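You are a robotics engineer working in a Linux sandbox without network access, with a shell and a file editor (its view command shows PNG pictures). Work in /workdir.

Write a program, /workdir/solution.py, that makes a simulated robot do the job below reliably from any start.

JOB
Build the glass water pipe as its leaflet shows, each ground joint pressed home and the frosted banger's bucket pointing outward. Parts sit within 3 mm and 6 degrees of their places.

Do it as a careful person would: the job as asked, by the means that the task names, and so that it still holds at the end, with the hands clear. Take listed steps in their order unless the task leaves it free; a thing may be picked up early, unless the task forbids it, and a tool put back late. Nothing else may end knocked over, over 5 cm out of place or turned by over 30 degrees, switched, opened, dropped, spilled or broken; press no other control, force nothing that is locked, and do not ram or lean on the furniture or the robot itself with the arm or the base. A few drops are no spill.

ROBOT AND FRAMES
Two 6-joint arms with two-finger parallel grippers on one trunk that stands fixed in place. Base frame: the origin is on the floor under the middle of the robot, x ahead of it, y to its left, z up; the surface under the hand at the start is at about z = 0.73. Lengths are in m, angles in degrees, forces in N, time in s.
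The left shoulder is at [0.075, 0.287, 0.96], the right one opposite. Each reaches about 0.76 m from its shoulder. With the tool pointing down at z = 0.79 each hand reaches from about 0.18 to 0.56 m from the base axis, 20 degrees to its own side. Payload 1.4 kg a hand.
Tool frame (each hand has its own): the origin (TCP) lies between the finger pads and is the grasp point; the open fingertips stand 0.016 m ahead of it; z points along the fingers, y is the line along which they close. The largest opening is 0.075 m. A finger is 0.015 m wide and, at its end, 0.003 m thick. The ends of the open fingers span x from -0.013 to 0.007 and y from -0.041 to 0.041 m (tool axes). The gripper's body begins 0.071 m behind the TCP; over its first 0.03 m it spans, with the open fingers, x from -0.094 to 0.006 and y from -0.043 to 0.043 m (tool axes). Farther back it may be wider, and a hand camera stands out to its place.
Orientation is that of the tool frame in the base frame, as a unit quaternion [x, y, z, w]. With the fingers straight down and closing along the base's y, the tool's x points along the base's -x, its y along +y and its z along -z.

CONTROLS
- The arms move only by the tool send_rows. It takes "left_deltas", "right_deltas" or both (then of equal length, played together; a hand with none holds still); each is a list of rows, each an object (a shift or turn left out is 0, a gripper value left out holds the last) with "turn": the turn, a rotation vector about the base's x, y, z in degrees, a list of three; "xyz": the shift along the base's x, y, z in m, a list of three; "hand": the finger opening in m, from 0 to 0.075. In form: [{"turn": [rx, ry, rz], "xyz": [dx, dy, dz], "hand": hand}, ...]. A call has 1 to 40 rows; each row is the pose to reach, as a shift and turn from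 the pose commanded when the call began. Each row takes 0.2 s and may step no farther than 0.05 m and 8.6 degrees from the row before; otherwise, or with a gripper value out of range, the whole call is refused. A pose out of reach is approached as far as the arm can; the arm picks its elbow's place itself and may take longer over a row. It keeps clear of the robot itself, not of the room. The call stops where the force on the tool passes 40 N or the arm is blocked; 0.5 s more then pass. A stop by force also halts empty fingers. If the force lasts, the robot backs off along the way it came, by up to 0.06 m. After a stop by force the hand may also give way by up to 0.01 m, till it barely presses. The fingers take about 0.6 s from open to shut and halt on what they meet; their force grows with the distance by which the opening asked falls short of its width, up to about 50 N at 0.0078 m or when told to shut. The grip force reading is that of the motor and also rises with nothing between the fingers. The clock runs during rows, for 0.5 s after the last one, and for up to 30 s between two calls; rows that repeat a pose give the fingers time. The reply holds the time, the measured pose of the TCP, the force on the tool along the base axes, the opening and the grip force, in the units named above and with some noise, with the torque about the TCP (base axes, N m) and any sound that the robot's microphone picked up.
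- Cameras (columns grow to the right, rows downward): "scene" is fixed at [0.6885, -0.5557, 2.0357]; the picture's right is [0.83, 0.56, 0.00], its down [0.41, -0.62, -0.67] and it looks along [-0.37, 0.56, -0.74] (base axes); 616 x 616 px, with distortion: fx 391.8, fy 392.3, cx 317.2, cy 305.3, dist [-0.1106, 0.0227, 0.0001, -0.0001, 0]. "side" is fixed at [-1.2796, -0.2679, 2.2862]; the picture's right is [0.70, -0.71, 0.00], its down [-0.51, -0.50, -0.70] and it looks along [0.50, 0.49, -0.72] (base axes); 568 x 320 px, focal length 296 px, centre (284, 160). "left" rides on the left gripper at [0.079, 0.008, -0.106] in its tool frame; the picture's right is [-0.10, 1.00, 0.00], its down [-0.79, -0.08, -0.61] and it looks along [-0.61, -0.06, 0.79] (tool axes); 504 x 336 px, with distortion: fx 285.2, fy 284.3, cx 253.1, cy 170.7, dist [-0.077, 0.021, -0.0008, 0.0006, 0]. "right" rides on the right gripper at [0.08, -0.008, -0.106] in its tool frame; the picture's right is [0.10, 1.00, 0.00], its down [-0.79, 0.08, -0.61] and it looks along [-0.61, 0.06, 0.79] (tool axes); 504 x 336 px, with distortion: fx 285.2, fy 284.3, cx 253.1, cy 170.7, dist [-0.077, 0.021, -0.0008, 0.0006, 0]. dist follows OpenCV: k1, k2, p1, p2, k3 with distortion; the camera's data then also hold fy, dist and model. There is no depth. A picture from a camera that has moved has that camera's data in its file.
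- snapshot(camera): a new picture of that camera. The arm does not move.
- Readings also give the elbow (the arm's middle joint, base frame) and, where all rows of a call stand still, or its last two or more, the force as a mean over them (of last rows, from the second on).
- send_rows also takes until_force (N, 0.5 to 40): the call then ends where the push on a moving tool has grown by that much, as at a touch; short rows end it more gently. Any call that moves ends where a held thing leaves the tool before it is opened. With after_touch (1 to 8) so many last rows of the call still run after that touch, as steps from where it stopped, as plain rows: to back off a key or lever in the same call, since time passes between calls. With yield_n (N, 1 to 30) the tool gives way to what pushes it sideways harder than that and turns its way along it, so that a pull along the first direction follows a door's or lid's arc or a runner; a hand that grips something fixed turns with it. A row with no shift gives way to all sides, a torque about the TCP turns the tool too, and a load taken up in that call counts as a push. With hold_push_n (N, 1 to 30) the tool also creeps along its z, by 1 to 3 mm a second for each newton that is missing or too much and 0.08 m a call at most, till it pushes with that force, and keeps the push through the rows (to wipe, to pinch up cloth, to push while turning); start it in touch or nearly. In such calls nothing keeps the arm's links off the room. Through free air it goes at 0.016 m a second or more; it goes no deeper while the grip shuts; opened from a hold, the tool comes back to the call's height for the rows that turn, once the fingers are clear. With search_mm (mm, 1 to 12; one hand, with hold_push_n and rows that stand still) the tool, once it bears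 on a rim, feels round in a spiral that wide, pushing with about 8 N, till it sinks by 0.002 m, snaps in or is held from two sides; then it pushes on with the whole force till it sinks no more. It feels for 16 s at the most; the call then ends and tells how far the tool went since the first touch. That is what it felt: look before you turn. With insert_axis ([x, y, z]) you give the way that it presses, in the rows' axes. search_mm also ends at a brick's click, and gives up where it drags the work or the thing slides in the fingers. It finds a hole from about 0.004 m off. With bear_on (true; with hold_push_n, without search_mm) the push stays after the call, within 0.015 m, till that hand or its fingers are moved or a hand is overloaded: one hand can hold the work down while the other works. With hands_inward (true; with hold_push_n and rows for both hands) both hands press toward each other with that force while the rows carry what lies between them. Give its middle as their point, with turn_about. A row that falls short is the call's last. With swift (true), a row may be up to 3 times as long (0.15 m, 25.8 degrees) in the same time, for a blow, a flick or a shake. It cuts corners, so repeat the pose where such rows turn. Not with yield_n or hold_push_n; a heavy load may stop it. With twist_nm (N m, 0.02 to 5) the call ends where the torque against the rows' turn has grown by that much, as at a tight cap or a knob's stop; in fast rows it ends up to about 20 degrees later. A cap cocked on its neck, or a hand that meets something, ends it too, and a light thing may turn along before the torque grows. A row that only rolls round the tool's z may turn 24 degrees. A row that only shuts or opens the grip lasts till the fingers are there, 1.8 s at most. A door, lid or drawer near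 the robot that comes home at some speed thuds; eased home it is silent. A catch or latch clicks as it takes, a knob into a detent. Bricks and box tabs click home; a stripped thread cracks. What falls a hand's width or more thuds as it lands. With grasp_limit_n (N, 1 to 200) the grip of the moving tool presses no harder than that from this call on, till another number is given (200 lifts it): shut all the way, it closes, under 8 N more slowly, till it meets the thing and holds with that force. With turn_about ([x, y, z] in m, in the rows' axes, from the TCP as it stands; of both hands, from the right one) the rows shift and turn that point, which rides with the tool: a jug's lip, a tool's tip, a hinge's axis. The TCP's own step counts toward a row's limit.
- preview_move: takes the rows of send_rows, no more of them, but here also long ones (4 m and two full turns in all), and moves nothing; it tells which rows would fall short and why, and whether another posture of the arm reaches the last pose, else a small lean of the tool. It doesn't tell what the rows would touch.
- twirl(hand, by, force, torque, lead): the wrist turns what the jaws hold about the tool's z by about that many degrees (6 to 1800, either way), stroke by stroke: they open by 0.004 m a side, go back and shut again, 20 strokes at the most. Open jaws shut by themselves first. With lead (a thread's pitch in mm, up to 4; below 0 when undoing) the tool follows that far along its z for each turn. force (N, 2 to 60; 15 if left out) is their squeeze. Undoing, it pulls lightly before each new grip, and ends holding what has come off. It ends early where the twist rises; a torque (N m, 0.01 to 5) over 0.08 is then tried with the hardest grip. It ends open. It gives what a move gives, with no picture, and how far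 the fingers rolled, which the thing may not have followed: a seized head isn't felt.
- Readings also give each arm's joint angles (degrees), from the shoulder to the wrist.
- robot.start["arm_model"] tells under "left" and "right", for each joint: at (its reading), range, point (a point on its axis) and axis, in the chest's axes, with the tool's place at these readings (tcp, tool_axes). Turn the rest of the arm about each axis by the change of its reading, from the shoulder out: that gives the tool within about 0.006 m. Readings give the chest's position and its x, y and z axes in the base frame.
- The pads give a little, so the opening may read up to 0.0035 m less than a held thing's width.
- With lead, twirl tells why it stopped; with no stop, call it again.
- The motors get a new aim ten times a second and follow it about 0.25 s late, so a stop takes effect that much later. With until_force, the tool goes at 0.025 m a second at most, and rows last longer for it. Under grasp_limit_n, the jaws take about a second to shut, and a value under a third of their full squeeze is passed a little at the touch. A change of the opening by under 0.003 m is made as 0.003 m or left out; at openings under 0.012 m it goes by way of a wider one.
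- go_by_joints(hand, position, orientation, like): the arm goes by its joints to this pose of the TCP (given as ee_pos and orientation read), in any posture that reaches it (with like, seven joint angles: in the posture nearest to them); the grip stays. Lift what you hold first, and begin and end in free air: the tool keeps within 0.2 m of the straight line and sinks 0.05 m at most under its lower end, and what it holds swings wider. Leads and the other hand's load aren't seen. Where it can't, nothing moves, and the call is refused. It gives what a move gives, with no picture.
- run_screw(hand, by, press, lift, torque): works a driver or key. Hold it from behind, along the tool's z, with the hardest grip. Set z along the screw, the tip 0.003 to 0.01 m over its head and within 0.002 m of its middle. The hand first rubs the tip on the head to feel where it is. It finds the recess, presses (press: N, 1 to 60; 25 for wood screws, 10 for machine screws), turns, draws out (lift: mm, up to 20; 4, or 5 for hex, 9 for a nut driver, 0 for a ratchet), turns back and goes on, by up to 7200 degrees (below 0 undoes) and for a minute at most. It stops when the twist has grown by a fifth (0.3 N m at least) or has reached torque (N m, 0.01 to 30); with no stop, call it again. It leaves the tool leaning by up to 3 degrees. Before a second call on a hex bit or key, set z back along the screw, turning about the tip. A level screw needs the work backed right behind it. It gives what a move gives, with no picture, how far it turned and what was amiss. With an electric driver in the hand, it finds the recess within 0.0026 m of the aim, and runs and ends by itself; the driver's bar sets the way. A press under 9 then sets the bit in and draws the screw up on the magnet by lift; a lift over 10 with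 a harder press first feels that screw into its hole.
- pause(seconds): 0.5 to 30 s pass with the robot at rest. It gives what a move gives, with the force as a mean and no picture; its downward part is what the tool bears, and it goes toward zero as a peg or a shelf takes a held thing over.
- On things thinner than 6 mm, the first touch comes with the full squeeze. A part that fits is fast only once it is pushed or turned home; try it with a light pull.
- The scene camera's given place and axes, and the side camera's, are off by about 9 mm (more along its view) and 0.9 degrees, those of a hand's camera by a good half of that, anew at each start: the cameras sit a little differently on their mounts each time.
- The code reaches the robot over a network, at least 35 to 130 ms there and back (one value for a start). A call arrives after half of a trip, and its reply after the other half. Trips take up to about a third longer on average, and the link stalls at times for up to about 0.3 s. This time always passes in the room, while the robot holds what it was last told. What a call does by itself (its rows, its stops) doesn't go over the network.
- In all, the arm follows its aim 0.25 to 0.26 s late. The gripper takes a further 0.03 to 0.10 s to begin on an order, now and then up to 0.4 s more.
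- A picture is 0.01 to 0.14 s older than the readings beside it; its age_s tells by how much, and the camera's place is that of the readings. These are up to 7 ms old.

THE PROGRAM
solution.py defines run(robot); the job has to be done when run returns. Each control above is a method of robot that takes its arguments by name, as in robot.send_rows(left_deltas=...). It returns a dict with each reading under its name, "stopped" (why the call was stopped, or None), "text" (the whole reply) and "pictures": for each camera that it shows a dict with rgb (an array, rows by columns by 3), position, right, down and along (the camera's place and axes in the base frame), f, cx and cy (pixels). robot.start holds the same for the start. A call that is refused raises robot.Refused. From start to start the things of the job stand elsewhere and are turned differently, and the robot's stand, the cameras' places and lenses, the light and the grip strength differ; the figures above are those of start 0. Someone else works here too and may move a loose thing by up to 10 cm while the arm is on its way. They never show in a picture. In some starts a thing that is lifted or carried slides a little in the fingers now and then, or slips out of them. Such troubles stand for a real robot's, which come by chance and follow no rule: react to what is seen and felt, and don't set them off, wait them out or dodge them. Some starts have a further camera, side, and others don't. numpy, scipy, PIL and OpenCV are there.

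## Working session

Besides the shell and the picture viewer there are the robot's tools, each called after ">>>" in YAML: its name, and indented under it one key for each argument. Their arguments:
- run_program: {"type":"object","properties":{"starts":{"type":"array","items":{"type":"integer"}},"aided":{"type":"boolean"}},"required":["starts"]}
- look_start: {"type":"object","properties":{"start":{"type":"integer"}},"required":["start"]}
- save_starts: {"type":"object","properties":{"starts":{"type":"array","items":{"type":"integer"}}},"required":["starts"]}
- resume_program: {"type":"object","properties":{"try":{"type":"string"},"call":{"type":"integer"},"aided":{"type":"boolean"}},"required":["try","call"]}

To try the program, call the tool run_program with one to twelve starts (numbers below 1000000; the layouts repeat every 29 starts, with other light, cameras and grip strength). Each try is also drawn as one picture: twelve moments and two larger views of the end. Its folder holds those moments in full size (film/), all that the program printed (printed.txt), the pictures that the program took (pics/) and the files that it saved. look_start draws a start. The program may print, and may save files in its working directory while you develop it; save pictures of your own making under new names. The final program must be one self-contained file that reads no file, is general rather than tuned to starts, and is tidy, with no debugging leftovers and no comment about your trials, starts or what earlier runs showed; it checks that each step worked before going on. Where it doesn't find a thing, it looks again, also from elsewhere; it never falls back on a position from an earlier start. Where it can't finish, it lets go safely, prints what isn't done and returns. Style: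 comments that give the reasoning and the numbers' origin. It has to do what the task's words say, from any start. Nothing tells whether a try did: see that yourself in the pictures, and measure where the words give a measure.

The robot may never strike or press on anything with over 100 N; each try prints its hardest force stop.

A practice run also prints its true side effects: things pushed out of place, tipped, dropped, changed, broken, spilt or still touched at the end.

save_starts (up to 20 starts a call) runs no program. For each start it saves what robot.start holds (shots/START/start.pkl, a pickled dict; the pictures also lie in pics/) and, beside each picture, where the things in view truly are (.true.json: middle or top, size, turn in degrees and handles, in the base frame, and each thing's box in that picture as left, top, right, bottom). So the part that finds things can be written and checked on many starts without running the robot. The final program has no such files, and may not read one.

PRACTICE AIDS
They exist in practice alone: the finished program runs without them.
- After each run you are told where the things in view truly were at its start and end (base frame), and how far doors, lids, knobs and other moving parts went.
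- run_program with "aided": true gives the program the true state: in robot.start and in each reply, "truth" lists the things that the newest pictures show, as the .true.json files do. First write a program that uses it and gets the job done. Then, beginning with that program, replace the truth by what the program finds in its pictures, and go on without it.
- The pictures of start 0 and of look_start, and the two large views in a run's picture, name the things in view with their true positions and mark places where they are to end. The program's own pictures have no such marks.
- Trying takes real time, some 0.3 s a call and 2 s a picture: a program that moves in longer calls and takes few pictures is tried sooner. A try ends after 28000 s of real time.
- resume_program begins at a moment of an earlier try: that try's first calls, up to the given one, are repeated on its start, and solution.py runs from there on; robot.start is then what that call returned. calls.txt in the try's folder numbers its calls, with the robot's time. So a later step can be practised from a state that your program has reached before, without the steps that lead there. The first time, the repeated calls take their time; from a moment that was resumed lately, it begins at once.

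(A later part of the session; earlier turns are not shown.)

```bash
cd /workdir; cat src/40_kit.py src/50_world.py
```

```text
# ----------------------------------------------------------------------------- the kit

TABLE_Z = 0.73
BENCH_HALF_WIDTH = 0.66
(OTHER, PAPER, BAMBOO, PLATE, CLEAR, RED, BLUE, GREEN, TEAL, PURPLE, AMBER, YELLOW, PINK, BLACK, IVORY) = range(15)
RACK_TOP = 29 * MM
RACK = [box(BAMBOO, (-90, 90), (-100, 100), (4, 29))]
LEAFLET = [Block(PAPER, [(x, side * y, z) for x, y, z in ((-96, 210, 0), (38, 210, 265), (96, 150, 0)) for side in (-1, 1)])]
BASE = [Block(PLATE, [(sx * (23 + 25 * np.cos(a)), sy * (85 + 25 * np.sin(a)), z) for sx in (-1, 1) for sy in (-1, 1)
                      for a in np.linspace(0, np.pi / 2, 7) for z in (0, 10.7)]),
        Lathe(CLEAR, [(11, 34), (44, 34), (54, 26), (58, 18.5), (85, 18.5)]),
        Lathe(CLEAR, [(11, 13.3), (78, 13.3)], frame((0, 0.08, 0))),
        Lathe(CLEAR, [(11, 13.3), (78, 13.3)], frame((0, -0.08, 0))),
        rod(CLEAR, (0, 33, 26), (0, 67, 26), 6), rod(CLEAR, (0, -33, 26), (0, -67, 26), 6)]
CHAMBER = [(0, 13.1), (21, 14.1), (21, 19.5), (29, 24), (52, 24), (55, 18.5), (81, 18.5)]
DIFFUSER = [(0, 12.8), (3.5, 12.8), (3.5, 4), (30, 4), (30, 6), (47, 6)]
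SHAPES = {
    "long downstem": [Lathe(RED, [(0, 6.1), (35, 6.1), (35, 8.1), (56, 9.1), (56, 11.7), (81, 11.7)])],
    "small ash catcher": [Lathe(CLEAR, [(0, 6.2), (21, 7.1), (21, 19), (55, 19), (55, 12.5), (79, 12.5)])],
    "short downstem": [Lathe(BLUE, [(0, 6.1), (19, 6.1), (19, 8.1), (40, 9.1), (40, 11.7), (65, 11.7)])],
    "round bowl": [Lathe(YELLOW, [(0, 6.2), (21, 7.1), (21, 11.3), (31, 16), (49, 16)])],
    "bowl lid": [Lathe(BLACK, [(0, 10), (8, 10), (8, 16), (12, 16), (12, 6.7), (27, 6.7)])],
    "first diffuser": [Lathe(AMBER, DIFFUSER)],
    "second diffuser": [Lathe(AMBER, DIFFUSER)],
    "blue chamber": [Lathe(BLUE, CHAMBER)],
    "green chamber": [Lathe(GREEN, CHAMBER)],
    "straight mouthpiece": [Lathe(TEAL, [(0, 13.1), (21, 14.1), (21, 18.8), (42, 15.8), (84, 15), (93, 20), (99, 20)])],
    "reclaim catcher": [Lathe(PURPLE, [(0, 8.1), (21, 9.1), (21, 15), (43, 15), (43, 11), (67, 11)])],
    "frosted banger": [Lathe(CLEAR, [(0, 6.2), (21, 7.1), (21, 9.7), (24, 9.7), (24, 4.5), (34, 4.5)]),
                       rod(CLEAR, (0, 0, 34), (0, -3, 40.5), 4.5), rod(CLEAR, (0, -3, 40.5), (0, -10, 43.5), 4.5),
                       rod(CLEAR, (0, -10, 43.5), (0, -32, 43.5), 4.5),
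                       Lathe(CLEAR, [(23, 15), (55, 15)], frame((0, -0.046, 0)))],
    "banger liner": [Lathe(IVORY, [(0, 10.8), (25, 10.8), (25, 15), (37, 15)])],
    "bubble cap": [Lathe(PINK, [(0, 7), (8, 7), (8, 13.5), (17, 13.5), (22, 10.5), (26, 6), (40, 6)])],
}
# rack (1 left, -1 right), row, column, height of the foot
SLOTS = {"long downstem": (1, 1, -1, 4), "small ash catcher": (1, 1, 0, 8), "green chamber": (1, 1, 1, 8),
         "short downstem": (1, 0, -1, 4), "round bowl": (1, 0, 0, 8), "first diffuser": (1, -1, -1, 4),
         "bowl lid": (1, -1, 0, 21), "reclaim catcher": (-1, 1, 1, 8), "straight mouthpiece": (-1, 1, 0, 8),
         "blue chamber": (-1, 1, -1, 8), "frosted banger": (-1, 0, 1, 8), "banger liner": (-1, -1, 1, 4),
         "bubble cap": (-1, -1, 0, 21), "second diffuser": (-1, -1, -1, 4)}
# the part that takes it, where its foot then is in that part's frame, how deep it is in the socket
SEATS = {"first diffuser": ("base", (0, 0, 57), 28), "reclaim catcher": ("base", (0, -80, 57), 21),
         "long downstem": ("base", (0, 80, 22), 56), "blue chamber": ("base", (0, 0, 64), 21),
         "frosted banger": ("reclaim catcher", (0, 0, 46), 21), "small ash catcher": ("long downstem", (0, 0, 60), 21),
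         "second diffuser": ("blue chamber", (0, 0, 53), 28), "banger liner": ("frosted banger", (0, -46, 29), 25),
         "short downstem": ("small ash catcher", (0, 0, 40), 40), "green chamber": ("blue chamber", (0, 0, 60), 21),
         "bubble cap": ("banger liner", (0, 0, 29), 8), "round bowl": ("short downstem", (0, 0, 44), 21),
         "bowl lid": ("round bowl", (0, 0, 41), 8), "straight mouthpiece": ("green chamber", (0, 0, 60.5), 21)}
# The leaflet's steps 2 to 6. Within a step the order is free; this one leaves the hand most room.
STEPS = [list(SEATS)[first:first + 3] for first in range(0, len(SEATS), 3)]
# These lie loose in their sockets; all other joints are ground cones that snap home.
DROP_IN = {"first diffuser", "second diffuser", "banger liner", "bubble cap", "bowl lid"}


def slot_pose(name):
    _, row, column, foot = SLOTS[name]
    return frame((0.062 * row, 0.068 * column, foot * MM))


# ----------------------------------------------------------------------------- the gripper

# Camera in the tool's frame as the robot reports it: shift and rotation vector.
MOUNT = {1: (0.0794, 0.0077, -0.107, -0.4967, -0.5474, 1.6014), -1: (0.0797, -0.0077, -0.106, -0.5333, -0.484, 1.4153)}
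# Edges of the left gripper's fingers that its camera sees against the background, triangulated
# from pictures at several openings: finger (sign of y), outward direction, corners in mm with y
# counted from that finger's face. The right gripper is the mirror image.
FINGER_EDGES = [
    (-1, (0, -1, 0), [(8.2, -1.7, 9.7), (8.2, -5.2, -10.5), (8.3, -6.1, -15.9), (8.5, -17.2, -42.9),
                      (8.4, -23.1, -56.4), (8.2, -23.2, -63.2)]),
    (1, (0, 1, 0), [(8.0, 2.2, 9.9), (8.1, 5.2, -7.8), (7.7, 6.8, -14.8), (6.6, 22.0, -48.5), (6.6, 23.0, -53.1),
                    (6.2, 23.4, -66.1)]),
    (-1, (0, 1, 0), [(5.5, -0.3, 14.9), (-6.4, -0.1, 13.9)]),
    (1, (0, -1, 0), [(6.7, 0.1, 14.1), (-6.1, 0.2, 15.2)]),
    (-1, (0, 1, 0), [(-8.9, -0.1, 9.8), (-17.4, -0.1, 0.2), (-30.1, -0.9, -13.9), (-46.8, -2.0, -32.3),
                     (-53.2, -2.4, -39.9)]),
    (1, (0, -1, 0), [(-9.4, 0.1, 9.9), (-17.4, 0.0, 0.1), (-29.5, 0.8, -13.3), (-43.3, 1.8, -28.3)]),
    (1, (0, 0, 1), [(8.3, -29.4, -65.9), (8.2, -13.3, -65.8)])]
# Cross-sections of a finger in mm: place along z, x of its far edge, thickness.
FINGER_SECTIONS = [(14.5, -6.5, 1.4), (-14, -30, 6), (-52, -63, 22.5), (-71, -90, 23.3)]
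FINGER = [[(x, y, z) for z, far, thick in pair for x, y in ((8, 0), (8, thick), (far, 0), (far, thick * 0.8))]
          for pair in zip(FINGER_SECTIONS, FINGER_SECTIONS[1:])]
FINGERS = {sign: [Block(OTHER, np.array(piece) * (1, sign, 1)) for piece in FINGER] for sign in (-1, 1)}
HAND_BODY = [box(OTHER, (-94, 8), (-43, 43), (-92, -65)), rod(OTHER, (-44, 0, -92), (-44, 0, -200), 33)]
HAND_CAMERA = [box(OTHER, (0, 70), (-8, 8), (-130, -115)), box(OTHER, (65, 105), (-26, 26), (-135, -100))]
LINKS = [[rod(OTHER, (0, 0, -25), (0, 0, reach / MM + 25), 38)] for reach in (UPPER_ARM, FOREARM, WRIST_LINK)]
PLATFORM = [box(OTHER, (-80, 160), (-410, 410), (820, 910))]


def hand_spheres():
    """The gripper as spheres in the tool's frame: middles when shut, radii, and the way (along y) that each opens."""
    z, far, thick = np.array(FINGER_SECTIONS[::-1]).T
    spheres = []
    for at in np.r_[15.5, 11, 5, -2, -9, -17, -27, -38, -50, -62]:
        edge, wall = np.interp(at, z, far) - 1, np.interp(at, z, thick) + 0.5
        spheres += [(x, sign * y, at, 0, sign) for x in np.linspace(8, edge, 2 + int((8 - edge) / 13))
                    for y in (0, wall) for sign in (-1, 1)]
    spheres += [(x, y, -82, 14, 0) for x in np.linspace(-84, -3, 5) for y in np.linspace(-36, 36, 4)]
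    spheres += [(-44, 0, at, 40, 0) for at in (-115, -140, -166)]
    spheres += [(x, 0, -122, 10, 0) for x in (10, 35, 60)] + [(85, y, -114, 21, 0) for y in (-8, 8)]
    spheres = np.array(spheres)
    return spheres[:, :3] * MM, spheres[:, 3] * MM, spheres[:, 4]


HAND_POINTS, HAND_RADII, HAND_OPENS = hand_spheres()


def hand_points(poses, opening):
    """The spheres' middles for a stack of tool poses, with one opening or one for each."""
    spread = np.multiply.outer(opening / 2, HAND_OPENS)[..., None] * poses[:, None, :3, 1]
    return carry(poses, HAND_POINTS) + spread


# ----------------------------------------------------------------------------- what is where

class Body:
    """A rigid thing. Its pose is kept relative to what bears it: a rack, the part below or a hand."""

    def __init__(self, name, solids, first):
        self.name, self.solids, self.states = name, solids, slice(first, first + 6)
        self.parent, self.local = None, None
        self.round = len(solids) == 1 and isinstance(solids[0], Lathe)
        self.skin = np.concatenate([carry(solid.pose, solid.skin()) for solid in solids])
        self.middle = (self.skin.min(0) + self.skin.max(0)) / 2

    @property
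    def known(self):
        return self.local is not None and (self.parent is None or self.parent.known)

    @property
    def pose(self):
        return self.local if self.parent is None else self.parent.pose @ self.local

    @property
    def centre(self):
        return carry(self.pose, self.middle)

    def sensitivity(self, size):
        """How the body moves in the world with each of the estimated states."""
        out = np.zeros((6, size)) if self.parent is None else self.parent.sensitivity(size)
        out[:, self.states] = adjoint(self.pose)
        return out

    def save(self):
        return self.local

    def restore(self, saved, step):
        self.local = None if saved is None else saved @ nudge(step)


class Arm:
    """An arm's readings and the errors in them: the camera's seat (6), then per joint a zero
    error (6), the give under the arm's weight (6) and the play that it happens to sit in (6)."""
    known = True
    PLAY = np.array([0.2, 0.08, 0.08, 0.15, 0.25, 0.25]) * DEG
    GIVE = np.array([0, 0.05, 0.0, 0.7, 0.7, 0]) * DEG
    SPREAD = np.r_[[5 * MM] * 3, [0.45 * DEG] * 3, [1.3 * DEG] * 6, np.array([0, 0.05, 0.08, 0.5, 0.5, 0]) * DEG, PLAY]

    def __init__(self, name, side, first):
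        self.name, self.side, self.states = name, side, slice(first, first + 24)
        self.errors = np.r_[np.zeros(12), self.GIVE, np.zeros(6)]
        self.q = self.q_seen = self.read = self.reported_mount = self.opening = None

    def set_read(self, pose):
        self.read, self.q = pose, joints_for(self.side, pose)
        self.torques = gravity_torques(*forward(self.side, self.q))
        self.restore(self.errors, 0)

    def save(self):
        return self.errors

    def restore(self, saved, step):
        self.errors = saved + step
        self.mount = nudge(np.array(MOUNT[self.side])) @ nudge(self.errors[:6])
        self.pose, self.points, self.axes = forward(self.side, self.q + self.slack(self.torques))

    def slack(self, torques):
        return self.errors[6:12] + self.errors[12:18] * torques + self.errors[18:]

    def reading_at(self, pose):
        """The joint angles that the arm reads when its tool truly is at pose."""
        q = joints_for(self.side, pose)
        return q - self.slack(gravity_torques(*forward(self.side, q)))

    def hand(self):
        """The gripper as groups of solids with their poses."""
        fingers = [(FINGERS[sign], self.pose @ frame((0, sign * self.opening / 2, 0))) for sign in (-1, 1)]
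        return fingers + [(HAND_BODY, self.pose)]

    def whole(self):
        links = [(solids, frame(a, swing(UP, unit(b - a)))) for solids, a, b in zip(LINKS, self.points[1:], self.points[2:])]
        return self.hand() + [(HAND_CAMERA, self.pose)] + links

    def sensitivity(self, size):
        out = np.zeros((6, size))
        joints = np.c_[np.cross(self.points, self.axes), self.axes].T
        out[:, self.states][:, 6:] = np.c_[joints, joints * self.torques, joints]
        return out

    @property
    def camera(self):
        return self.pose @ self.mount

    def camera_sensitivity(self, size):
        out = self.sensitivity(size)
        out[:, self.states][:, :6] = adjoint(self.camera)
        return out

    def finger_outline(self):
        rows = []
        for sign, outward, corners in FINGER_EDGES:
            corners = np.array(corners) * MM + (0, sign * self.opening / 2, 0)
            for a, b in zip(corners, corners[1:]):
                count = int(np.clip(length(b - a) / (2.5 * MM), 2, 8))
                rows += [np.r_[a + (k + 0.5) / count * (b - a), unit(b - a), outward] for k in range(count)]
        rows = np.array(rows) * np.tile((1, self.side, 1), 3)
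        return rows[:, :3], rows[:, 3:6], rows[:, 6:]


class World:
    """All poses and the arms' errors in one Kalman filter that is fed with outlines in pictures."""

    def __init__(self):
        self.arms = {1: Arm("left", 1, 0), -1: Arm("right", -1, 24)}
        shapes = dict(SHAPES, **{"base": BASE, "left rack": RACK, "right rack": RACK, "leaflet": LEAFLET})
        self.bodies = {name: Body(name, solids, 48 + 6 * k) for k, (name, solids) in enumerate(shapes.items())}
        self.base, self.racks = self.bodies["base"], {1: self.bodies["left rack"], -1: self.bodies["right rack"]}
        self.size = 48 + 6 * len(self.bodies)
        self.covariance = np.diag(np.r_[Arm.SPREAD, Arm.SPREAD, np.zeros(self.size - 48)] ** 2)
        self.nodes = list(self.arms.values()) + list(self.bodies.values())

    def known_bodies(self):
        return [body for body in self.bodies.values() if body.known]

    def seat(self, part):
        """Where the part belongs, turned like the base: that points the banger's bucket outward."""
        parent, foot, _ = SEATS[part.name]
        return frame(carry(self.bodies[parent].pose, np.array(foot) * MM), self.base.pose[:3, :3])

    def put(self, body, parent, local, spread):
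        """Start afresh with this body at local, known to spread (m and rad in its own axes)."""
        body.parent, body.local = parent, local
        self.covariance[body.states] = 0
        self.covariance[:, body.states] = 0
        self.loosen(body, spread)

    def loosen(self, body, spread):
        spread = np.asarray(spread, float)
        spread = np.diag(spread) if spread.ndim == 1 else spread
        self.covariance[body.states, body.states] += spread @ spread.T

    def age(self, arm):
        """A joint that has moved by a degree or so has forgotten where in its play it sat."""
        moved = np.inf if arm.q_seen is None else abs(arm.q - arm.q_seen)
        keep, arm.q_seen = 0.97 * np.exp(-moved / (1.5 * DEG)) * np.ones(6), arm.q
        play = np.arange(arm.states.stop - 6, arm.states.stop)
        self.covariance[play] *= keep[:, None]
        self.covariance[:, play] *= keep
        self.covariance[play, play] += (1 - keep ** 2) * Arm.PLAY ** 2
        arm.restore(arm.errors * np.r_[np.ones(18), keep], 0)

    def screens(self, arm):
        """Everything that can hide a thing from this arm's camera, as (owner, solids, pose)."""
        other = self.arms[-arm.side]
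        return ([(body, body.solids, body.pose) for body in self.known_bodies()]
                + [(arm, *group) for group in arm.hand()] + [(other, *group) for group in other.whole()])

    def outline(self, view, body, screens, spacing=4):
        """The visible outline of a body, a point each spacing pixels: world points, pixels, normals, looks."""
        camera, pose = view.arm.camera, body.pose
        eye, found = camera[:3, 3], []
        for solid in body.solids:
            place = pose @ solid.pose
            ahead = carry(inverse(camera) @ place, solid.middle)
            if ahead[2] + solid.radius < 0.02 or np.hypot(*ahead[:2]) - 1.6 * solid.radius > 1.2 * ahead[2]:
                continue
            step = spacing * max(length(ahead), 0.08) / view.focal * (1.5 if isinstance(solid, Block) else 1)
            points, along, outward = solid.outline(carry(inverse(place), eye), step)
            found.append(np.c_[carry(place, points), along @ place[:3, :3].T, outward @ place[:3, :3].T,
                               np.full(len(points), solid.look)])
        found = np.concatenate(found + [np.zeros((0, 10))])
        pixels, normals, keep = view.normals(camera, found[:, :3], found[:, 3:6], found[:, 6:9])
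        found, pixels, normals = found[keep], pixels[keep], normals[keep]
        if len(found):
            keep = np.isinf(first_hit(body.solids, pose, eye, view.rays(camera, pixels + 0.4 * normals)))
            found, pixels, normals = found[keep], pixels[keep], normals[keep]
        if len(found):
            distance = np.tile(length(found[:, :3] - eye), 2)
            rays = view.rays(camera, np.r_[pixels + 2.5 * normals, pixels - 1.5 * normals])
            hidden = np.zeros(len(rays), bool)
            for owner, solids, place in screens:
                if owner is not body:
                    hidden |= first_hit(solids, place, eye, rays) < distance - 0.7 * MM
            keep = ~hidden.reshape(2, -1).any(0)
            found, pixels, normals = found[keep], pixels[keep], normals[keep]
        return found[:, :3], pixels, normals, found[:, 9].astype(int)

    def measure(self, view, body, screens, reach):
        """Pixel misfits of a body's outline (for an arm: its own fingers'), and how the states change them."""
        arm = view.arm
        if body is arm:
            points, along, outward = arm.finger_outline()
            pixels, normals, keep = view.normals(arm.mount, points, along, outward)
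            points, pixels, normals = carry(arm.pose, points[keep]), pixels[keep], normals[keep]
            looks = np.full(len(points), OTHER)
        else:
            points, pixels, normals, looks = self.outline(view, body, screens)
        if len(points) < 4:
            return None
        misfit, seen = view.edges(pixels, normals, looks, reach)
        pull = view.gradients(arm.camera, points, normals)
        slopes = np.c_[pull, np.cross(points, pull)][seen]
        return misfit[seen], slopes, body.sensitivity(self.size) - arm.camera_sensitivity(self.size), len(points)

    def fit(self, sightings, reaches=(12, 6, 3), commit=True):
        """Update from (view, bodies) pairs, searching for each outline within ever fewer pixels."""
        saved = [node.save() for node in self.nodes]
        values, vectors = np.linalg.eigh(self.covariance)
        root = (vectors * np.sqrt(np.maximum(values, 0)))[:, values > 1e-14]
        step, information, quality = np.zeros(root.shape[1]), np.eye(root.shape[1]), {}
        for reach in reaches:
            terms = {}
            for view, bodies in sightings:
                screens = self.screens(view.arm)
                for body in bodies:
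                    term = self.measure(view, body, screens, reach)
                    if term is not None:
                        terms[view, body] = (term[0], term[1], term[2] @ root, term[3])
            start, scale = step, max(0.6, reach / 5)
            for _ in range(4):
                information, pull = np.eye(len(step)), -step
                for key, (misfit, slopes, chain, count) in terms.items():
                    left = misfit - slopes @ (chain @ (step - start))
                    # Neighbouring points share their errors: an outline counts as some 25 points at most.
                    weight = 1 / (1 + (left / scale) ** 2) ** 1.5 / (scale ** 2 * (1 + len(left) / 25))
                    information = information + chain.T @ (slopes.T @ (weight[:, None] * slopes)) @ chain
                    pull = pull + chain.T @ (slopes.T @ (weight * left))
                    quality[key] = ((abs(left) < 1.5).sum(), count)
                step = step + np.linalg.solve(information, pull)
            change = root @ step
            for node, before in zip(self.nodes, saved):
                node.restore(before, change[node.states])
        if commit:
            self.covariance = root @ np.linalg.solve(information, root.T)
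        return quality, step @ step


class Lens:
    """One picture of a hand's camera, with the way between points and pixels."""

    def __init__(self, arm, picture):
        self.arm, self.rgb = arm, picture["rgb"]
        self.focal, self.centre = picture["f"], np.array([picture["cx"], picture["cy"]])
        self.scale = np.array([picture["f"], picture.get("fy", picture["f"])])
        self.dist = np.array(picture.get("dist", np.zeros(5)), float)
        self.extent = np.array(self.rgb.shape[1::-1])

    def distort(self, flat):
        k1, k2, p1, p2, k3 = self.dist
        x, y = flat[..., 0], flat[..., 1]
        rr = np.minimum(x * x + y * y, 2.5)
        grow = 1 + rr * (k1 + rr * (k2 + rr * k3))
        return np.stack([x * grow + 2 * p1 * x * y + p2 * (rr + 2 * x * x),
                         y * grow + p1 * (rr + 2 * y * y) + 2 * p2 * x * y], -1)

    def project(self, camera, points):
        local = carry(inverse(camera), points)
        return self.distort(local[..., :2] / np.maximum(local[..., 2:], 1e-3)) * self.scale + self.centre

    def rays(self, camera, pixels):
        flat = bent = (pixels - self.centre) / self.scale
        for _ in range(4):
            flat = flat + bent - self.distort(flat)
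        return unit(np.c_[flat, np.ones(len(flat))] @ camera[:3, :3].T)

    def inside(self, pixels, border=3):
        return ((pixels > border) & (pixels < self.extent - 1 - border)).all(-1)

    def normals(self, camera, points, along, outward):
        """Pixels of outline points, their outward normals in the picture, and which are in view."""
        pixels = self.project(camera, points)
        normals = unit((self.project(camera, points + 1e-4 * along) - pixels)[:, ::-1] * (1e3, -1e3))
        normals *= np.where(((self.project(camera, points + 1e-4 * outward) - pixels) * normals).sum(1) < 0, -1, 1)[:, None]
        return pixels, normals, self.inside(pixels) & ((points - camera[:3, 3]) @ camera[:3, 2] > 0.02)

    def gradients(self, camera, points, normals):
        """Pixels that each point's picture moves along its normal for each metre that it moves."""
        moved = self.project(camera, points[:, None] + 1e-5 * np.eye(3)) - self.project(camera, points)[:, None]
        return (moved * normals[:, None]).sum(2) / 1e-5


def sample(image, pixels):
    pixels = np.asarray(pixels, np.float32)
    return cv2.remap(image, pixels[..., 0], pixels[..., 1], cv2.INTER_LINEAR, borderMode=cv2.BORDER_REPLICATE)
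```

```bash
cd /workdir; cat src/55_plan.py src/60_motion.py
```

```text
# ----------------------------------------------------------------------------- planning

BACK_OFF = 0.05      # along the fingers, which takes their tips clear of any part
SPARE = 0.018        # by which the fingers open wider than the part
LIFT = 0.045         # takes any part out of its hole in the rack
GOOD_ENOUGH = 3.2    # merit of a move that needs no search for a regrasp; the best have about 4.7
PARK = {side: frame((0.30, 0.33 * side, 1.02), tool_axes(0.0, 25 * DEG)) for side in (1, -1)}


class Grips:
    """The ways to hold a part: tool poses in its frame, with width, worth and the push that each may give.

    The fingers close across one of its cylinders, pitched by any angle to the cylinder's axis."""

    def __init__(self, part):
        poses, widths, worths, pushes = [], [], [], []
        for solid in part.solids:
            for z0, z1, r0, slope in zip(solid.z0, solid.z1, solid.r0, solid.slope):
                in_socket = solid is part.solids[0] and z0 < (SEATS[part.name][2] - 0.1) * MM
                if in_socket or abs(slope) > 0.05 or z1 - z0 < (5 if part.round else 9) * MM:
                    continue
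                height, depth, pitch, spin = combinations(
                    np.linspace(z0 + 2 * MM, z1 - 2 * MM, 4), np.array([0, 6, 11]) * MM,
                    np.arange(-135, 130, 10) * DEG, [0.0] if part.round else np.arange(24) * 15 * DEG)
                tools = frame(np.outer(height, UP), tool_axes(spin, pitch)) @ frame(np.outer(-depth, UP))
                contact = self.contact(tools, z0, z1)
                width, tools = 2 * max(r0, r0 + slope * (z1 - z0)), solid.pose @ tools
                good = contact > 4 * MM
                # No wider piece of the part may come between the fingers, even 2 mm off the aim.
                for miss in (-2 * MM, 2 * MM):
                    points = hand_points(shifted(tools[good], miss * solid.pose[:3, 2]), width + 1 * MM)
                    room = clearance_from(part.solids, frame(), points.reshape(-1, 3), 0.045)
                    good[good] = (room.reshape(points.shape[:2]) > HAND_RADII).all(1)
                # A push beside the joint pries at it, and from about 1 N m on tips the base.
                lever = length(carry(solid.pose, np.outer(height[good], UP))[:, :2])
                poses += [tools[good]]
                widths += [np.full(good.sum(), width)]
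                worths += [np.minimum(contact[good] / (14 * MM), 1) - 15 * depth[good] - 6 * lever]
                pushes += [np.minimum(0.75 / np.maximum(lever, 1e-3), 30)]
        self.poses, self.widths, self.worths, self.pushes = map(np.concatenate, (poses, widths, worths, pushes))

    @staticmethod
    def contact(tools, z0, z1):
        """Length of the cylinder's axis that lies on the pads, 2 mm inside the fingers' edges."""
        x, _, z = np.moveaxis(carry(inverse(tools), np.outer(np.linspace(z0, z1, 24), UP)), -1, 0) / MM
        at, far, _ = np.array(FINGER_SECTIONS[::-1]).T
        return ((abs(z - 0.5) < 12.5) & (x < 6) & (x > np.interp(z, at, far) + 2)).mean(1) * (z1 - z0)


def rest_poses(part):
    """How a part can rest on a level top: its poses with the middle over the origin, the steadiest first."""
    normals = -ConvexHull(part.skin).equations[:, :3]
    if part.round:
        outline = np.c_[np.hypot(*part.skin[:, :2].T), part.skin[:, 2]]
        flat = -ConvexHull(np.r_[outline, outline * (-1, 1)]).equations
        normals = np.c_[abs(flat[:, 0]), 0 * flat[:, 0], flat[:, 1]]
    heights = ((part.skin.mean(0) - part.skin) @ normals.T).max(0)
    kept = []
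    for k in np.argsort(heights):
        near = angle_between(normals, normals[k]) < 25 * DEG
        if heights[k] < heights[near].min() + 1 * MM and all(angle_between(normals[k], n) > 12 * DEG for n in kept):
            kept.append(normals[k])
    axes = np.array([swing(normal, UP) for normal in kept])
    return frame(np.c_[-(axes @ part.middle)[:, :2], -(part.skin @ axes[:, 2].T).min(0)], axes)


def backed_off(pose, by=BACK_OFF):
    return shifted(pose, -by * pose[..., :3, 2])


class Move:
    """Taking a part, spun to the pose start, with one of its grips, and bringing it to the pose goal."""

    def __init__(self, merit, arm, grips, index, start, goal, to_seat):
        self.merit, self.arm, self.start, self.goal, self.to_seat = merit, arm, start, goal, to_seat
        self.grip, self.width, self.push = grips.poses[index], grips.widths[index], grips.pushes[index]


class Planner:
    """Finds grips, viewpoints and ways for the arms that keep clear of everything known."""

    def __init__(self, world):
        self.world, self.random = world, np.random.default_rng(0)
        self.grips = {name: Grips(world.bodies[name]) for name in SEATS}

    def room(self, arm, poses, opening, ignore=(), close=(), other_arm=True):
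        """Clearance of the arm and its load at each tool pose. The fingertips may come
        6 mm nearer to the table and to the bodies in close, since a touch there is harmless."""
        world = self.world
        joints = forward(arm.side, joints_for(arm.side, poses))[1]
        forearm = np.stack([joints[:, 3] + share * (joints[:, 2] - joints[:, 3]) for share in (0, 0.25, 0.5)], 1)
        loads = [body for body in world.known_bodies() if body.parent is arm]
        points = np.concatenate([hand_points(poses, opening), forearm]
                                + [carry(poses @ body.local, body.skin) for body in loads], 1)
        radii, leeway = np.zeros((2, points.shape[1]))
        radii[:len(HAND_RADII) + 3] = np.r_[HAND_RADII, [0.05] * 3]
        leeway[np.flatnonzero(HAND_POINTS[:, 2] > -0.02)] = 6 * MM
        room, flat = points[..., 2] - TABLE_Z + leeway, points.reshape(-1, 3)
        # The leaflet and the robot are known less well than the glass, so they get a wider berth.
        things = [(body.solids, body.pose, leeway if body in close else -0.01 if body.solids is LEAFLET else 0)
                  for body in world.known_bodies() if body not in ignore and body not in loads]
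        things += [(PLATFORM, frame(), -0.005)]
        things += [(*group, -0.015) for group in world.arms[-arm.side].whole() if other_arm]
        for solids, pose, allowance in things:
            room = np.minimum(room, clearance_from(solids, pose, flat, 0.1).reshape(room.shape) + allowance)
        if world.base.known:
            room = np.minimum(room, BENCH_HALF_WIDTH - abs(points[..., 1] - world.base.pose[1, 3]))
        return (room - radii).min(1)

    def merit(self, arm, poses, widths, lift, part, close):
        """How good each tool pose is for closing on the part or letting it go; -inf where it will not do."""
        merit = np.full(len(poses), -np.inf)
        index = np.flatnonzero((abs(poses[:, 2, 1]) < 0.3) & (poses[:, 2, 2] < 0.1))
        poses, widths = poses[index], widths[index]
        q = joints_for(arm.side, poses)
        margin = np.minimum.reduce([joint_margin(q)] + [
            joint_margin(joints_for(arm.side, pose)) for pose in (shifted(poses, lift * UP), backed_off(poses))])
        room = np.where(margin > 4 * DEG, 1.0, -1.0)
        for tools, opening in ((poses, widths + SPARE), (poses, widths), (backed_off(poses), widths + SPARE)):
            left = np.flatnonzero(room > 2 * MM)
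            for batch in (left[first:first + 300] for first in range(0, len(left), 300)):
                room[batch] = np.minimum(room[batch], self.room(arm, tools[batch], opening[batch], [part], close, False))
        ease = np.minimum(room / (12 * MM), 1) + np.minimum(margin / (12 * DEG), 1)
        strain = abs(poses[:, 2, 1]) + 0.1 * abs(q[:, 5]) + 0.1 * abs(q[:, 4] - np.pi / 2)
        merit[index] = np.where(room > 2 * MM, ease - strain, -np.inf)
        return merit

    def rate(self, arm, part, poses, grips, widths, lift, close=()):
        """Merit of each grip (columns) on the part at each pose (rows), and the poses spun about its axis to suit."""
        poses = poses[:, None]
        if part.round:
            axis = poses[..., :3, 2]
            tilted = turn(np.multiply.outer(angle_between(axis, UP), (0, 1, 0)))
            poses = (upright(poses[..., :3, 3], heading(axis)) @ frame(axes=tilted)
                     @ upright((0, 0, 0), np.arange(24) * 15 * DEG))
        tools = poses[:, None] @ grips[:, None]
        widths = np.broadcast_to(widths[:, None], tools.shape[:3]).ravel()
        merit = self.merit(arm, tools.reshape(-1, 4, 4), widths, lift, part, close).reshape(tools.shape[:3])
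        return merit.max(2), poses[np.arange(len(poses))[:, None], merit.argmax(2)]

    def rate_seat(self, arm, part, grips, widths):
        """Like rate, at the part's seat. A low pitch lets the camera see the joint and spares the soft wrist."""
        parent, _, depth = SEATS[part.name]
        merit, poses = self.rate(arm, part, self.world.seat(part)[None], grips, widths, depth * MM + 0.015,
                                 [self.world.bodies[parent]])
        pitch = angle_between(grips[:, :3, 2], -UP) * np.where(grips[:, 2, 0] < 0, 1, -1.5)
        return merit[0] - 0.8 * abs(pitch - 12 * DEG), poses[0]

    def rate_pick(self, arm, part, grips, widths):
        supports = [self.world.base, *self.world.racks.values(), part.parent]
        merit, poses = self.rate(arm, part, part.pose[None], grips, widths, LIFT, supports)
        return merit[0], poses[0]

    def resting_places(self, part, count=500):
        """Steady poses for the part on the table, with 25 mm to spare for rolling. The table reaches
        0.26 m in front of the base; the strip from 0.08 m behind its edge is used."""
        rests = rest_poses(part)
        steady = [rest for rest in rests if self.steadiness(part, rest) > 12 * DEG][:3]
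        choices = np.array([rests[0]] + steady)
        spots = self.world.base.pose[:3, 3] + self.random.uniform((-0.18, -0.42, 0), (0.06, 0.42, 0), (3 * count, 3))
        poses = upright(spots, self.random.uniform(-np.pi, np.pi, len(spots))) @ choices[np.arange(len(spots)) % len(choices)]
        points = carry(poses, part.skin)
        room = np.min([clearance_from(body.solids, body.pose, points.reshape(-1, 3)).reshape(points.shape[:2]).min(1)
                       for body in self.world.known_bodies() if body is not part], 0)
        return poses[room > 0.025][:count]

    @staticmethod
    def steadiness(part, rest):
        """The angle by which a standing part has to tip before it falls."""
        points = carry(rest, part.skin)
        foot = points[points[:, 2] < 0.5 * MM, :2]
        weight = points.mean(0)
        ways = leaning(np.arange(16) * np.pi / 8, np.array([1.0, 0]), np.array([0, 1.0]))
        return np.arctan2(((foot - weight[:2]) @ ways.T).max(0).min(), weight[2])

    @staticmethod
    def spread_out(grips, merit, count=8):
        """The best grips that differ from one another in their direction."""
        chosen = []
        for k in np.argsort(-merit):
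            if merit[k] == -np.inf or len(chosen) == count:
                break
            if all(abs(grips[k, :3, :3] - grips[j, :3, :3]).max() > 0.1 for j in chosen):
                chosen.append(k)
        return np.array(chosen, int)

    def next_move(self, part, push=0):
        """The pick and the put-down that bring the part to its seat, or else to a place on the table
        from where a new grip will: a lying part is first turned so that it points at the arm."""
        grips, moves = self.grips[part.name], []
        arms = list(self.world.arms.values())
        seats = {arm: self.rate_seat(arm, part, grips.poses, grips.widths) for arm in arms}
        worth = {arm: np.where(grips.pushes >= push, seats[arm][0] + grips.worths, -np.inf) for arm in arms}
        for arm in arms:
            fit = np.flatnonzero(worth[arm] > -np.inf)
            merit, poses = self.rate_pick(arm, part, grips.poses[fit], grips.widths[fit])
            moves += [Move(value, arm, grips, k, pose, seats[arm][1][k], True)
                      for value, k, pose in zip(merit + worth[arm][fit], fit, poses)]
        direct = max(moves, default=None, key=lambda move: move.merit)
        if direct and direct.merit > GOOD_ENOUGH or part.parent and part.parent.name == SEATS[part.name][0]:
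            return direct if direct and direct.merit > -np.inf else None
        places = self.resting_places(part)
        onward = np.full(len(places), -np.inf)
        for arm in arms:
            few = self.spread_out(grips.poses, worth[arm])
            if len(few):
                merit = self.rate(arm, part, places, grips.poses[few], grips.widths[few], LIFT)[0]
                onward = np.maximum(onward, (merit + worth[arm][few]).max(1))
        best = np.argsort(-onward)[:60]
        places, onward = places[best], onward[best]
        for arm in arms:
            picks, poses = self.rate_pick(arm, part, grips.poses, grips.widths)
            few = self.spread_out(grips.poses, picks + grips.worths)
            if len(few):
                merit, goals = self.rate(arm, part, places, grips.poses[few], grips.widths[few], LIFT)
                # The worse of the two moves counts most, and a regrasp has to gain something.
                first = merit + (picks + grips.worths)[few] - 0.8
                merit = 0.8 * np.minimum(first, onward[:, None]) + 0.1 * (first + onward[:, None]) - 0.5
                place, k = np.unravel_index(merit.argmax(), merit.shape)
                moves.append(Move(merit.max(), arm, grips, few[k], poses[few[k]], goals[place, k], False))
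        best = max(moves, default=None, key=lambda move: move.merit)
        return best if best and best.merit > -np.inf else None

    def viewpoint(self, arm, target, distance, unlike=(), ignore=()):
        """A tool pose whose camera sees the target from about this distance, clear of the fingers
        in the picture and, as far as can be, square to the directions in unlike."""
        yaw, pitch, far, side = combinations(np.arange(-120, 121, 15), np.arange(-25, 70, 13), (1, 1.25, 1.55), (-0.35, 0, 0.35))
        tools = frame(axes=tool_axes(heading(target - SHOULDER[arm.side]) + yaw * DEG, pitch * DEG))
        cameras = tools @ arm.mount
        sights = (cameras[:, :3, :3] @ unit(np.c_[side, 0 * side - 0.24, 0 * side + 1])[..., None])[..., 0]
        tools = shifted(tools, target - sights * (far * distance)[:, None] - cameras[:, :3, 3])
        q = joints_for(arm.side, tools)
        keep = joint_margin(q) > 7 * DEG
        tools, sights, q, far, side = tools[keep], sights[keep], q[keep], far[keep], side[keep]
        if not len(tools):
            return None
        room = self.room(arm, tools, arm.opening)
        hidden = np.zeros(len(tools))
        for offset in np.r_[np.eye(3), -np.eye(3)] * 0.012:
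            hidden += np.any([first_hit(solids, pose, target + offset, -sights) < far * distance
                              for owner, solids, pose in self.world.screens(arm) if owner is not arm and owner not in ignore], 0)
        merit = np.minimum(room / 0.04, 1) - 0.3 * hidden - (far - 1) - 0.2 * abs(side) - 0.05 * length(q - arm.q)
        for other in unlike:
            merit += 2 * length(np.cross(sights, unit(other))) / len(unlike)
        merit[room < 0.02] = -np.inf
        return tools[merit.argmax()] if merit.max() > -np.inf else None

    def route(self, arm, goal, opening):
        """Joint angles along a clear way to the goal, with the clearance at each; None if there is none.
        The way is the cheapest through a few raised poses, whose legs are checked only as they are needed."""
        ends = np.array([arm.pose, goal])
        raised = [shifted(ends, height * UP + back * unit((SHOULDER[arm.side] - ends[:, :3, 3]) * (1, 1, 0)))
                  for height, back in ((0.03, 0), (0.07, 0), (0.13, 0), (0.06, 0.07), (0.14, 0.1), (0, 0.08))]
        q = joints_for(arm.side, np.concatenate([ends, backed_off(ends), PARK[arm.side][None]] + raised))
        q = np.r_[q, q[:2].mean(0) + self.random.normal(size=(12, 6)) * (0.2, 0.3, 0.3, 0.3, 0.2, 0.2)]
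        poses = forward(arm.side, q)[0]
        room = self.room(arm, poses, opening)
        floor = min(0.012, room[0] - 2 * MM, room[1] - 2 * MM)
        keep = np.r_[True, True, (joint_margin(q[2:]) > 3 * DEG) & (room[2:] > floor)]
        q, poses = q[keep], poses[keep]
        cost = length(poses[:, None, :3, 3] - poses[:, :3, 3]) + 0.1 * length(q[:, None] - q) + 0.02
        legs = {}
        while True:
            total, previous = dijkstra(cost, indices=0, return_predecessors=True)
            if np.isinf(total[1]):
                return None
            stops = [1]
            while stops[0]:
                stops.insert(0, previous[stops[0]])
            pairs = list(zip(stops, stops[1:]))
            if all(pair in legs for pair in pairs):
                return [legs[pair] for pair in pairs]
            for a, b in set(pairs) - set(legs):
                along = np.linspace(q[a], q[b], 3 + int(cost[a, b] / 0.012))
                room = self.room(arm, forward(arm.side, along)[0], opening)
                legs[a, b] = along, room
                crowding = (np.maximum(1 - room / 0.035, 0) ** 2).mean()
                cost[a, b] = cost[a, b] * (1 + 25 * crowding) if room.min() >= floor else np.inf


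# ----------------------------------------------------------------------------- moving

STIFFNESS = np.array([80, 80, 80, 10, 10, 10])  # N m per radian with which each joint follows its aim


class Hands:
    """The robot's controls in terms of true tool poses.

    A joint comes to rest short of its aim by its friction and sag. Every move therefore
    changes the aim by as much as the joints have to change, which keeps that lag out of it."""

    def __init__(self, robot, world):
        self.robot, self.world, self.snaps = robot, world, 0
        self.note(robot.start)
        self.aim = {arm: arm.q for arm in world.arms.values()}
        for arm in world.arms.values():
            arm.reported_mount = inverse(arm.read) @ self.reported_camera(robot.start["pictures"][arm.name])

    @staticmethod
    def reported_camera(picture):
        axes = Rotation.from_matrix(np.c_[picture["right"], picture["down"], picture["along"]]).as_matrix()
        return frame(picture["position"], axes)

    def note(self, reply):
        self.reply = reply
        self.snaps += "snap" in reply.get("text", "")
        for arm in self.world.arms.values():
            axes = Rotation.from_quat(reply[arm.name + "_orientation"]).as_matrix()
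            arm.set_read(frame(reply[arm.name + "_ee_pos"], axes))
            arm.opening = reply[arm.name + "_opening"]

    def force(self, arm):
        """The force on the tool, as a mean where the last rows stood still."""
        return np.array(self.reply.get(arm.name + "_mean force", self.reply[arm.name + "_contact_force"]))

    def picture(self, arm):
        picture = self.robot.snapshot(camera=arm.name)["pictures"][arm.name]
        arm.set_read(self.reported_camera(picture) @ inverse(arm.reported_mount))
        self.world.age(arm)
        return View(arm, picture)

    def play(self, arm, aims, opening=None, **options):
        """Send the arm through these joint aims, a row each. Tells whether it was not stopped."""
        fingers = {} if opening is None else {"hand": float(np.clip(opening, 0, 0.075))}
        for first in range(0, len(aims), 40):
            batch, start = np.array(aims[first:first + 40]), forward(arm.side, self.aim[arm])[0]
            steps = [between(start, pose) for pose in forward(arm.side, batch)[0]]
            rows = [dict(fingers, xyz=shift.tolist(), turn=(rotvec / DEG).tolist()) for shift, rotvec in steps]
            self.note(self.robot.send_rows(**{arm.name + "_deltas": rows}, **options))
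            self.aim[arm] = arm.q if self.reply["stopped"] else batch[-1]
            if self.reply["stopped"]:
                self.aim = {arm: arm.q for arm in self.aim}
                return False
        return True

    @staticmethod
    def paced(arm, along, stride):
        """Rows along these joint angles that step by stride at most, and by 7.5 degrees."""
        poses = forward(arm.side, along)[0]
        turns = length(rotvec_of(poses[1:, :3, :3] @ poses[:-1, :3, :3].swapaxes(1, 2)))
        time = np.r_[0, np.cumsum(np.maximum(length(np.diff(poses[:, :3, 3], axis=0)) / stride, turns / (7.5 * DEG)) + 1e-6)]
        rows = np.linspace(0, time[-1], 2 + int(time[-1]))[1:]
        return list(np.transpose([np.interp(rows, time, angles) for angles in along.T]))

    def lag(self, arm):
        return self.aim[arm] - arm.q

    def glide(self, arm, pose, stride=0.012, still=0, opening=None):
        """Take the tool to a pose nearby along a straight line."""
        shift, rotvec = between(arm.pose, pose)
        shares = np.linspace(0, 1, 2 + int(length(shift) / 0.015 + length(rotvec) / 0.2))
        along = np.array([arm.reading_at(moved_by(arm.pose, share * shift, share * rotvec)) for share in shares])
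        rows = self.paced(arm, along - along[0] + self.aim[arm], stride)
        return self.play(arm, rows + rows[-1:] * still, opening)

    def settle(self, arm, pose, within=0.8 * MM, tries=3):
        """Correct until the tool is at pose; its height matters half as much."""
        for _ in range(tries):
            shift, rotvec = between(arm.pose, pose)
            if length(shift * (1, 1, 0.5)) < within and length(rotvec) < 1.2 * DEG:
                break
            if not self.glide(arm, moved_by(arm.pose, shift, 0.8 * rotvec)):
                return False
        return True

    def follow(self, arm, legs, opening=None):
        """Play a route of the planner's: slowly where there is little room, with a halt at each corner."""
        rows, start = [], joints_for(arm.side, arm.pose)
        first, last = self.aim[arm] - start, arm.reading_at(forward(arm.side, legs[-1][0][-1])[0]) - legs[-1][0][-1]
        way = np.cumsum([0] + [length(along[-1] - along[0]) for along, _ in legs]) + 1e-9
        # On a long way the joints end up with another lag, which is best taken as none.
        fade = min(way[-1] / 0.5, 1) / way[-1]
        for (along, room), begin, end in zip(legs, way, way[1:]):
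            share = np.linspace(begin, end, len(along))[:, None] * fade
            stride = np.clip(np.minimum(room[1:], room[:-1]), 0.012, 0.04)
            rows += self.paced(arm, along + (1 - share) * first + share * last, stride)
            rows += rows[-1:]
        return self.play(arm, rows, opening)

    def fingers(self, arm, opening, **options):
        return self.play(arm, [self.aim[arm]] * 2, opening, **options)

    def press(self, arm, rest, point, forces):
        """Push straight down through point with each of these forces in turn. From the aim rest,
        each joint is aimed past its place by what its share of that force makes it give."""
        torques = np.cross(arm.axes, point - arm.points) @ -UP
        return self.play(arm, [rest + torques * force * (1 / STIFFNESS + Arm.GIVE) for force in forces])
```

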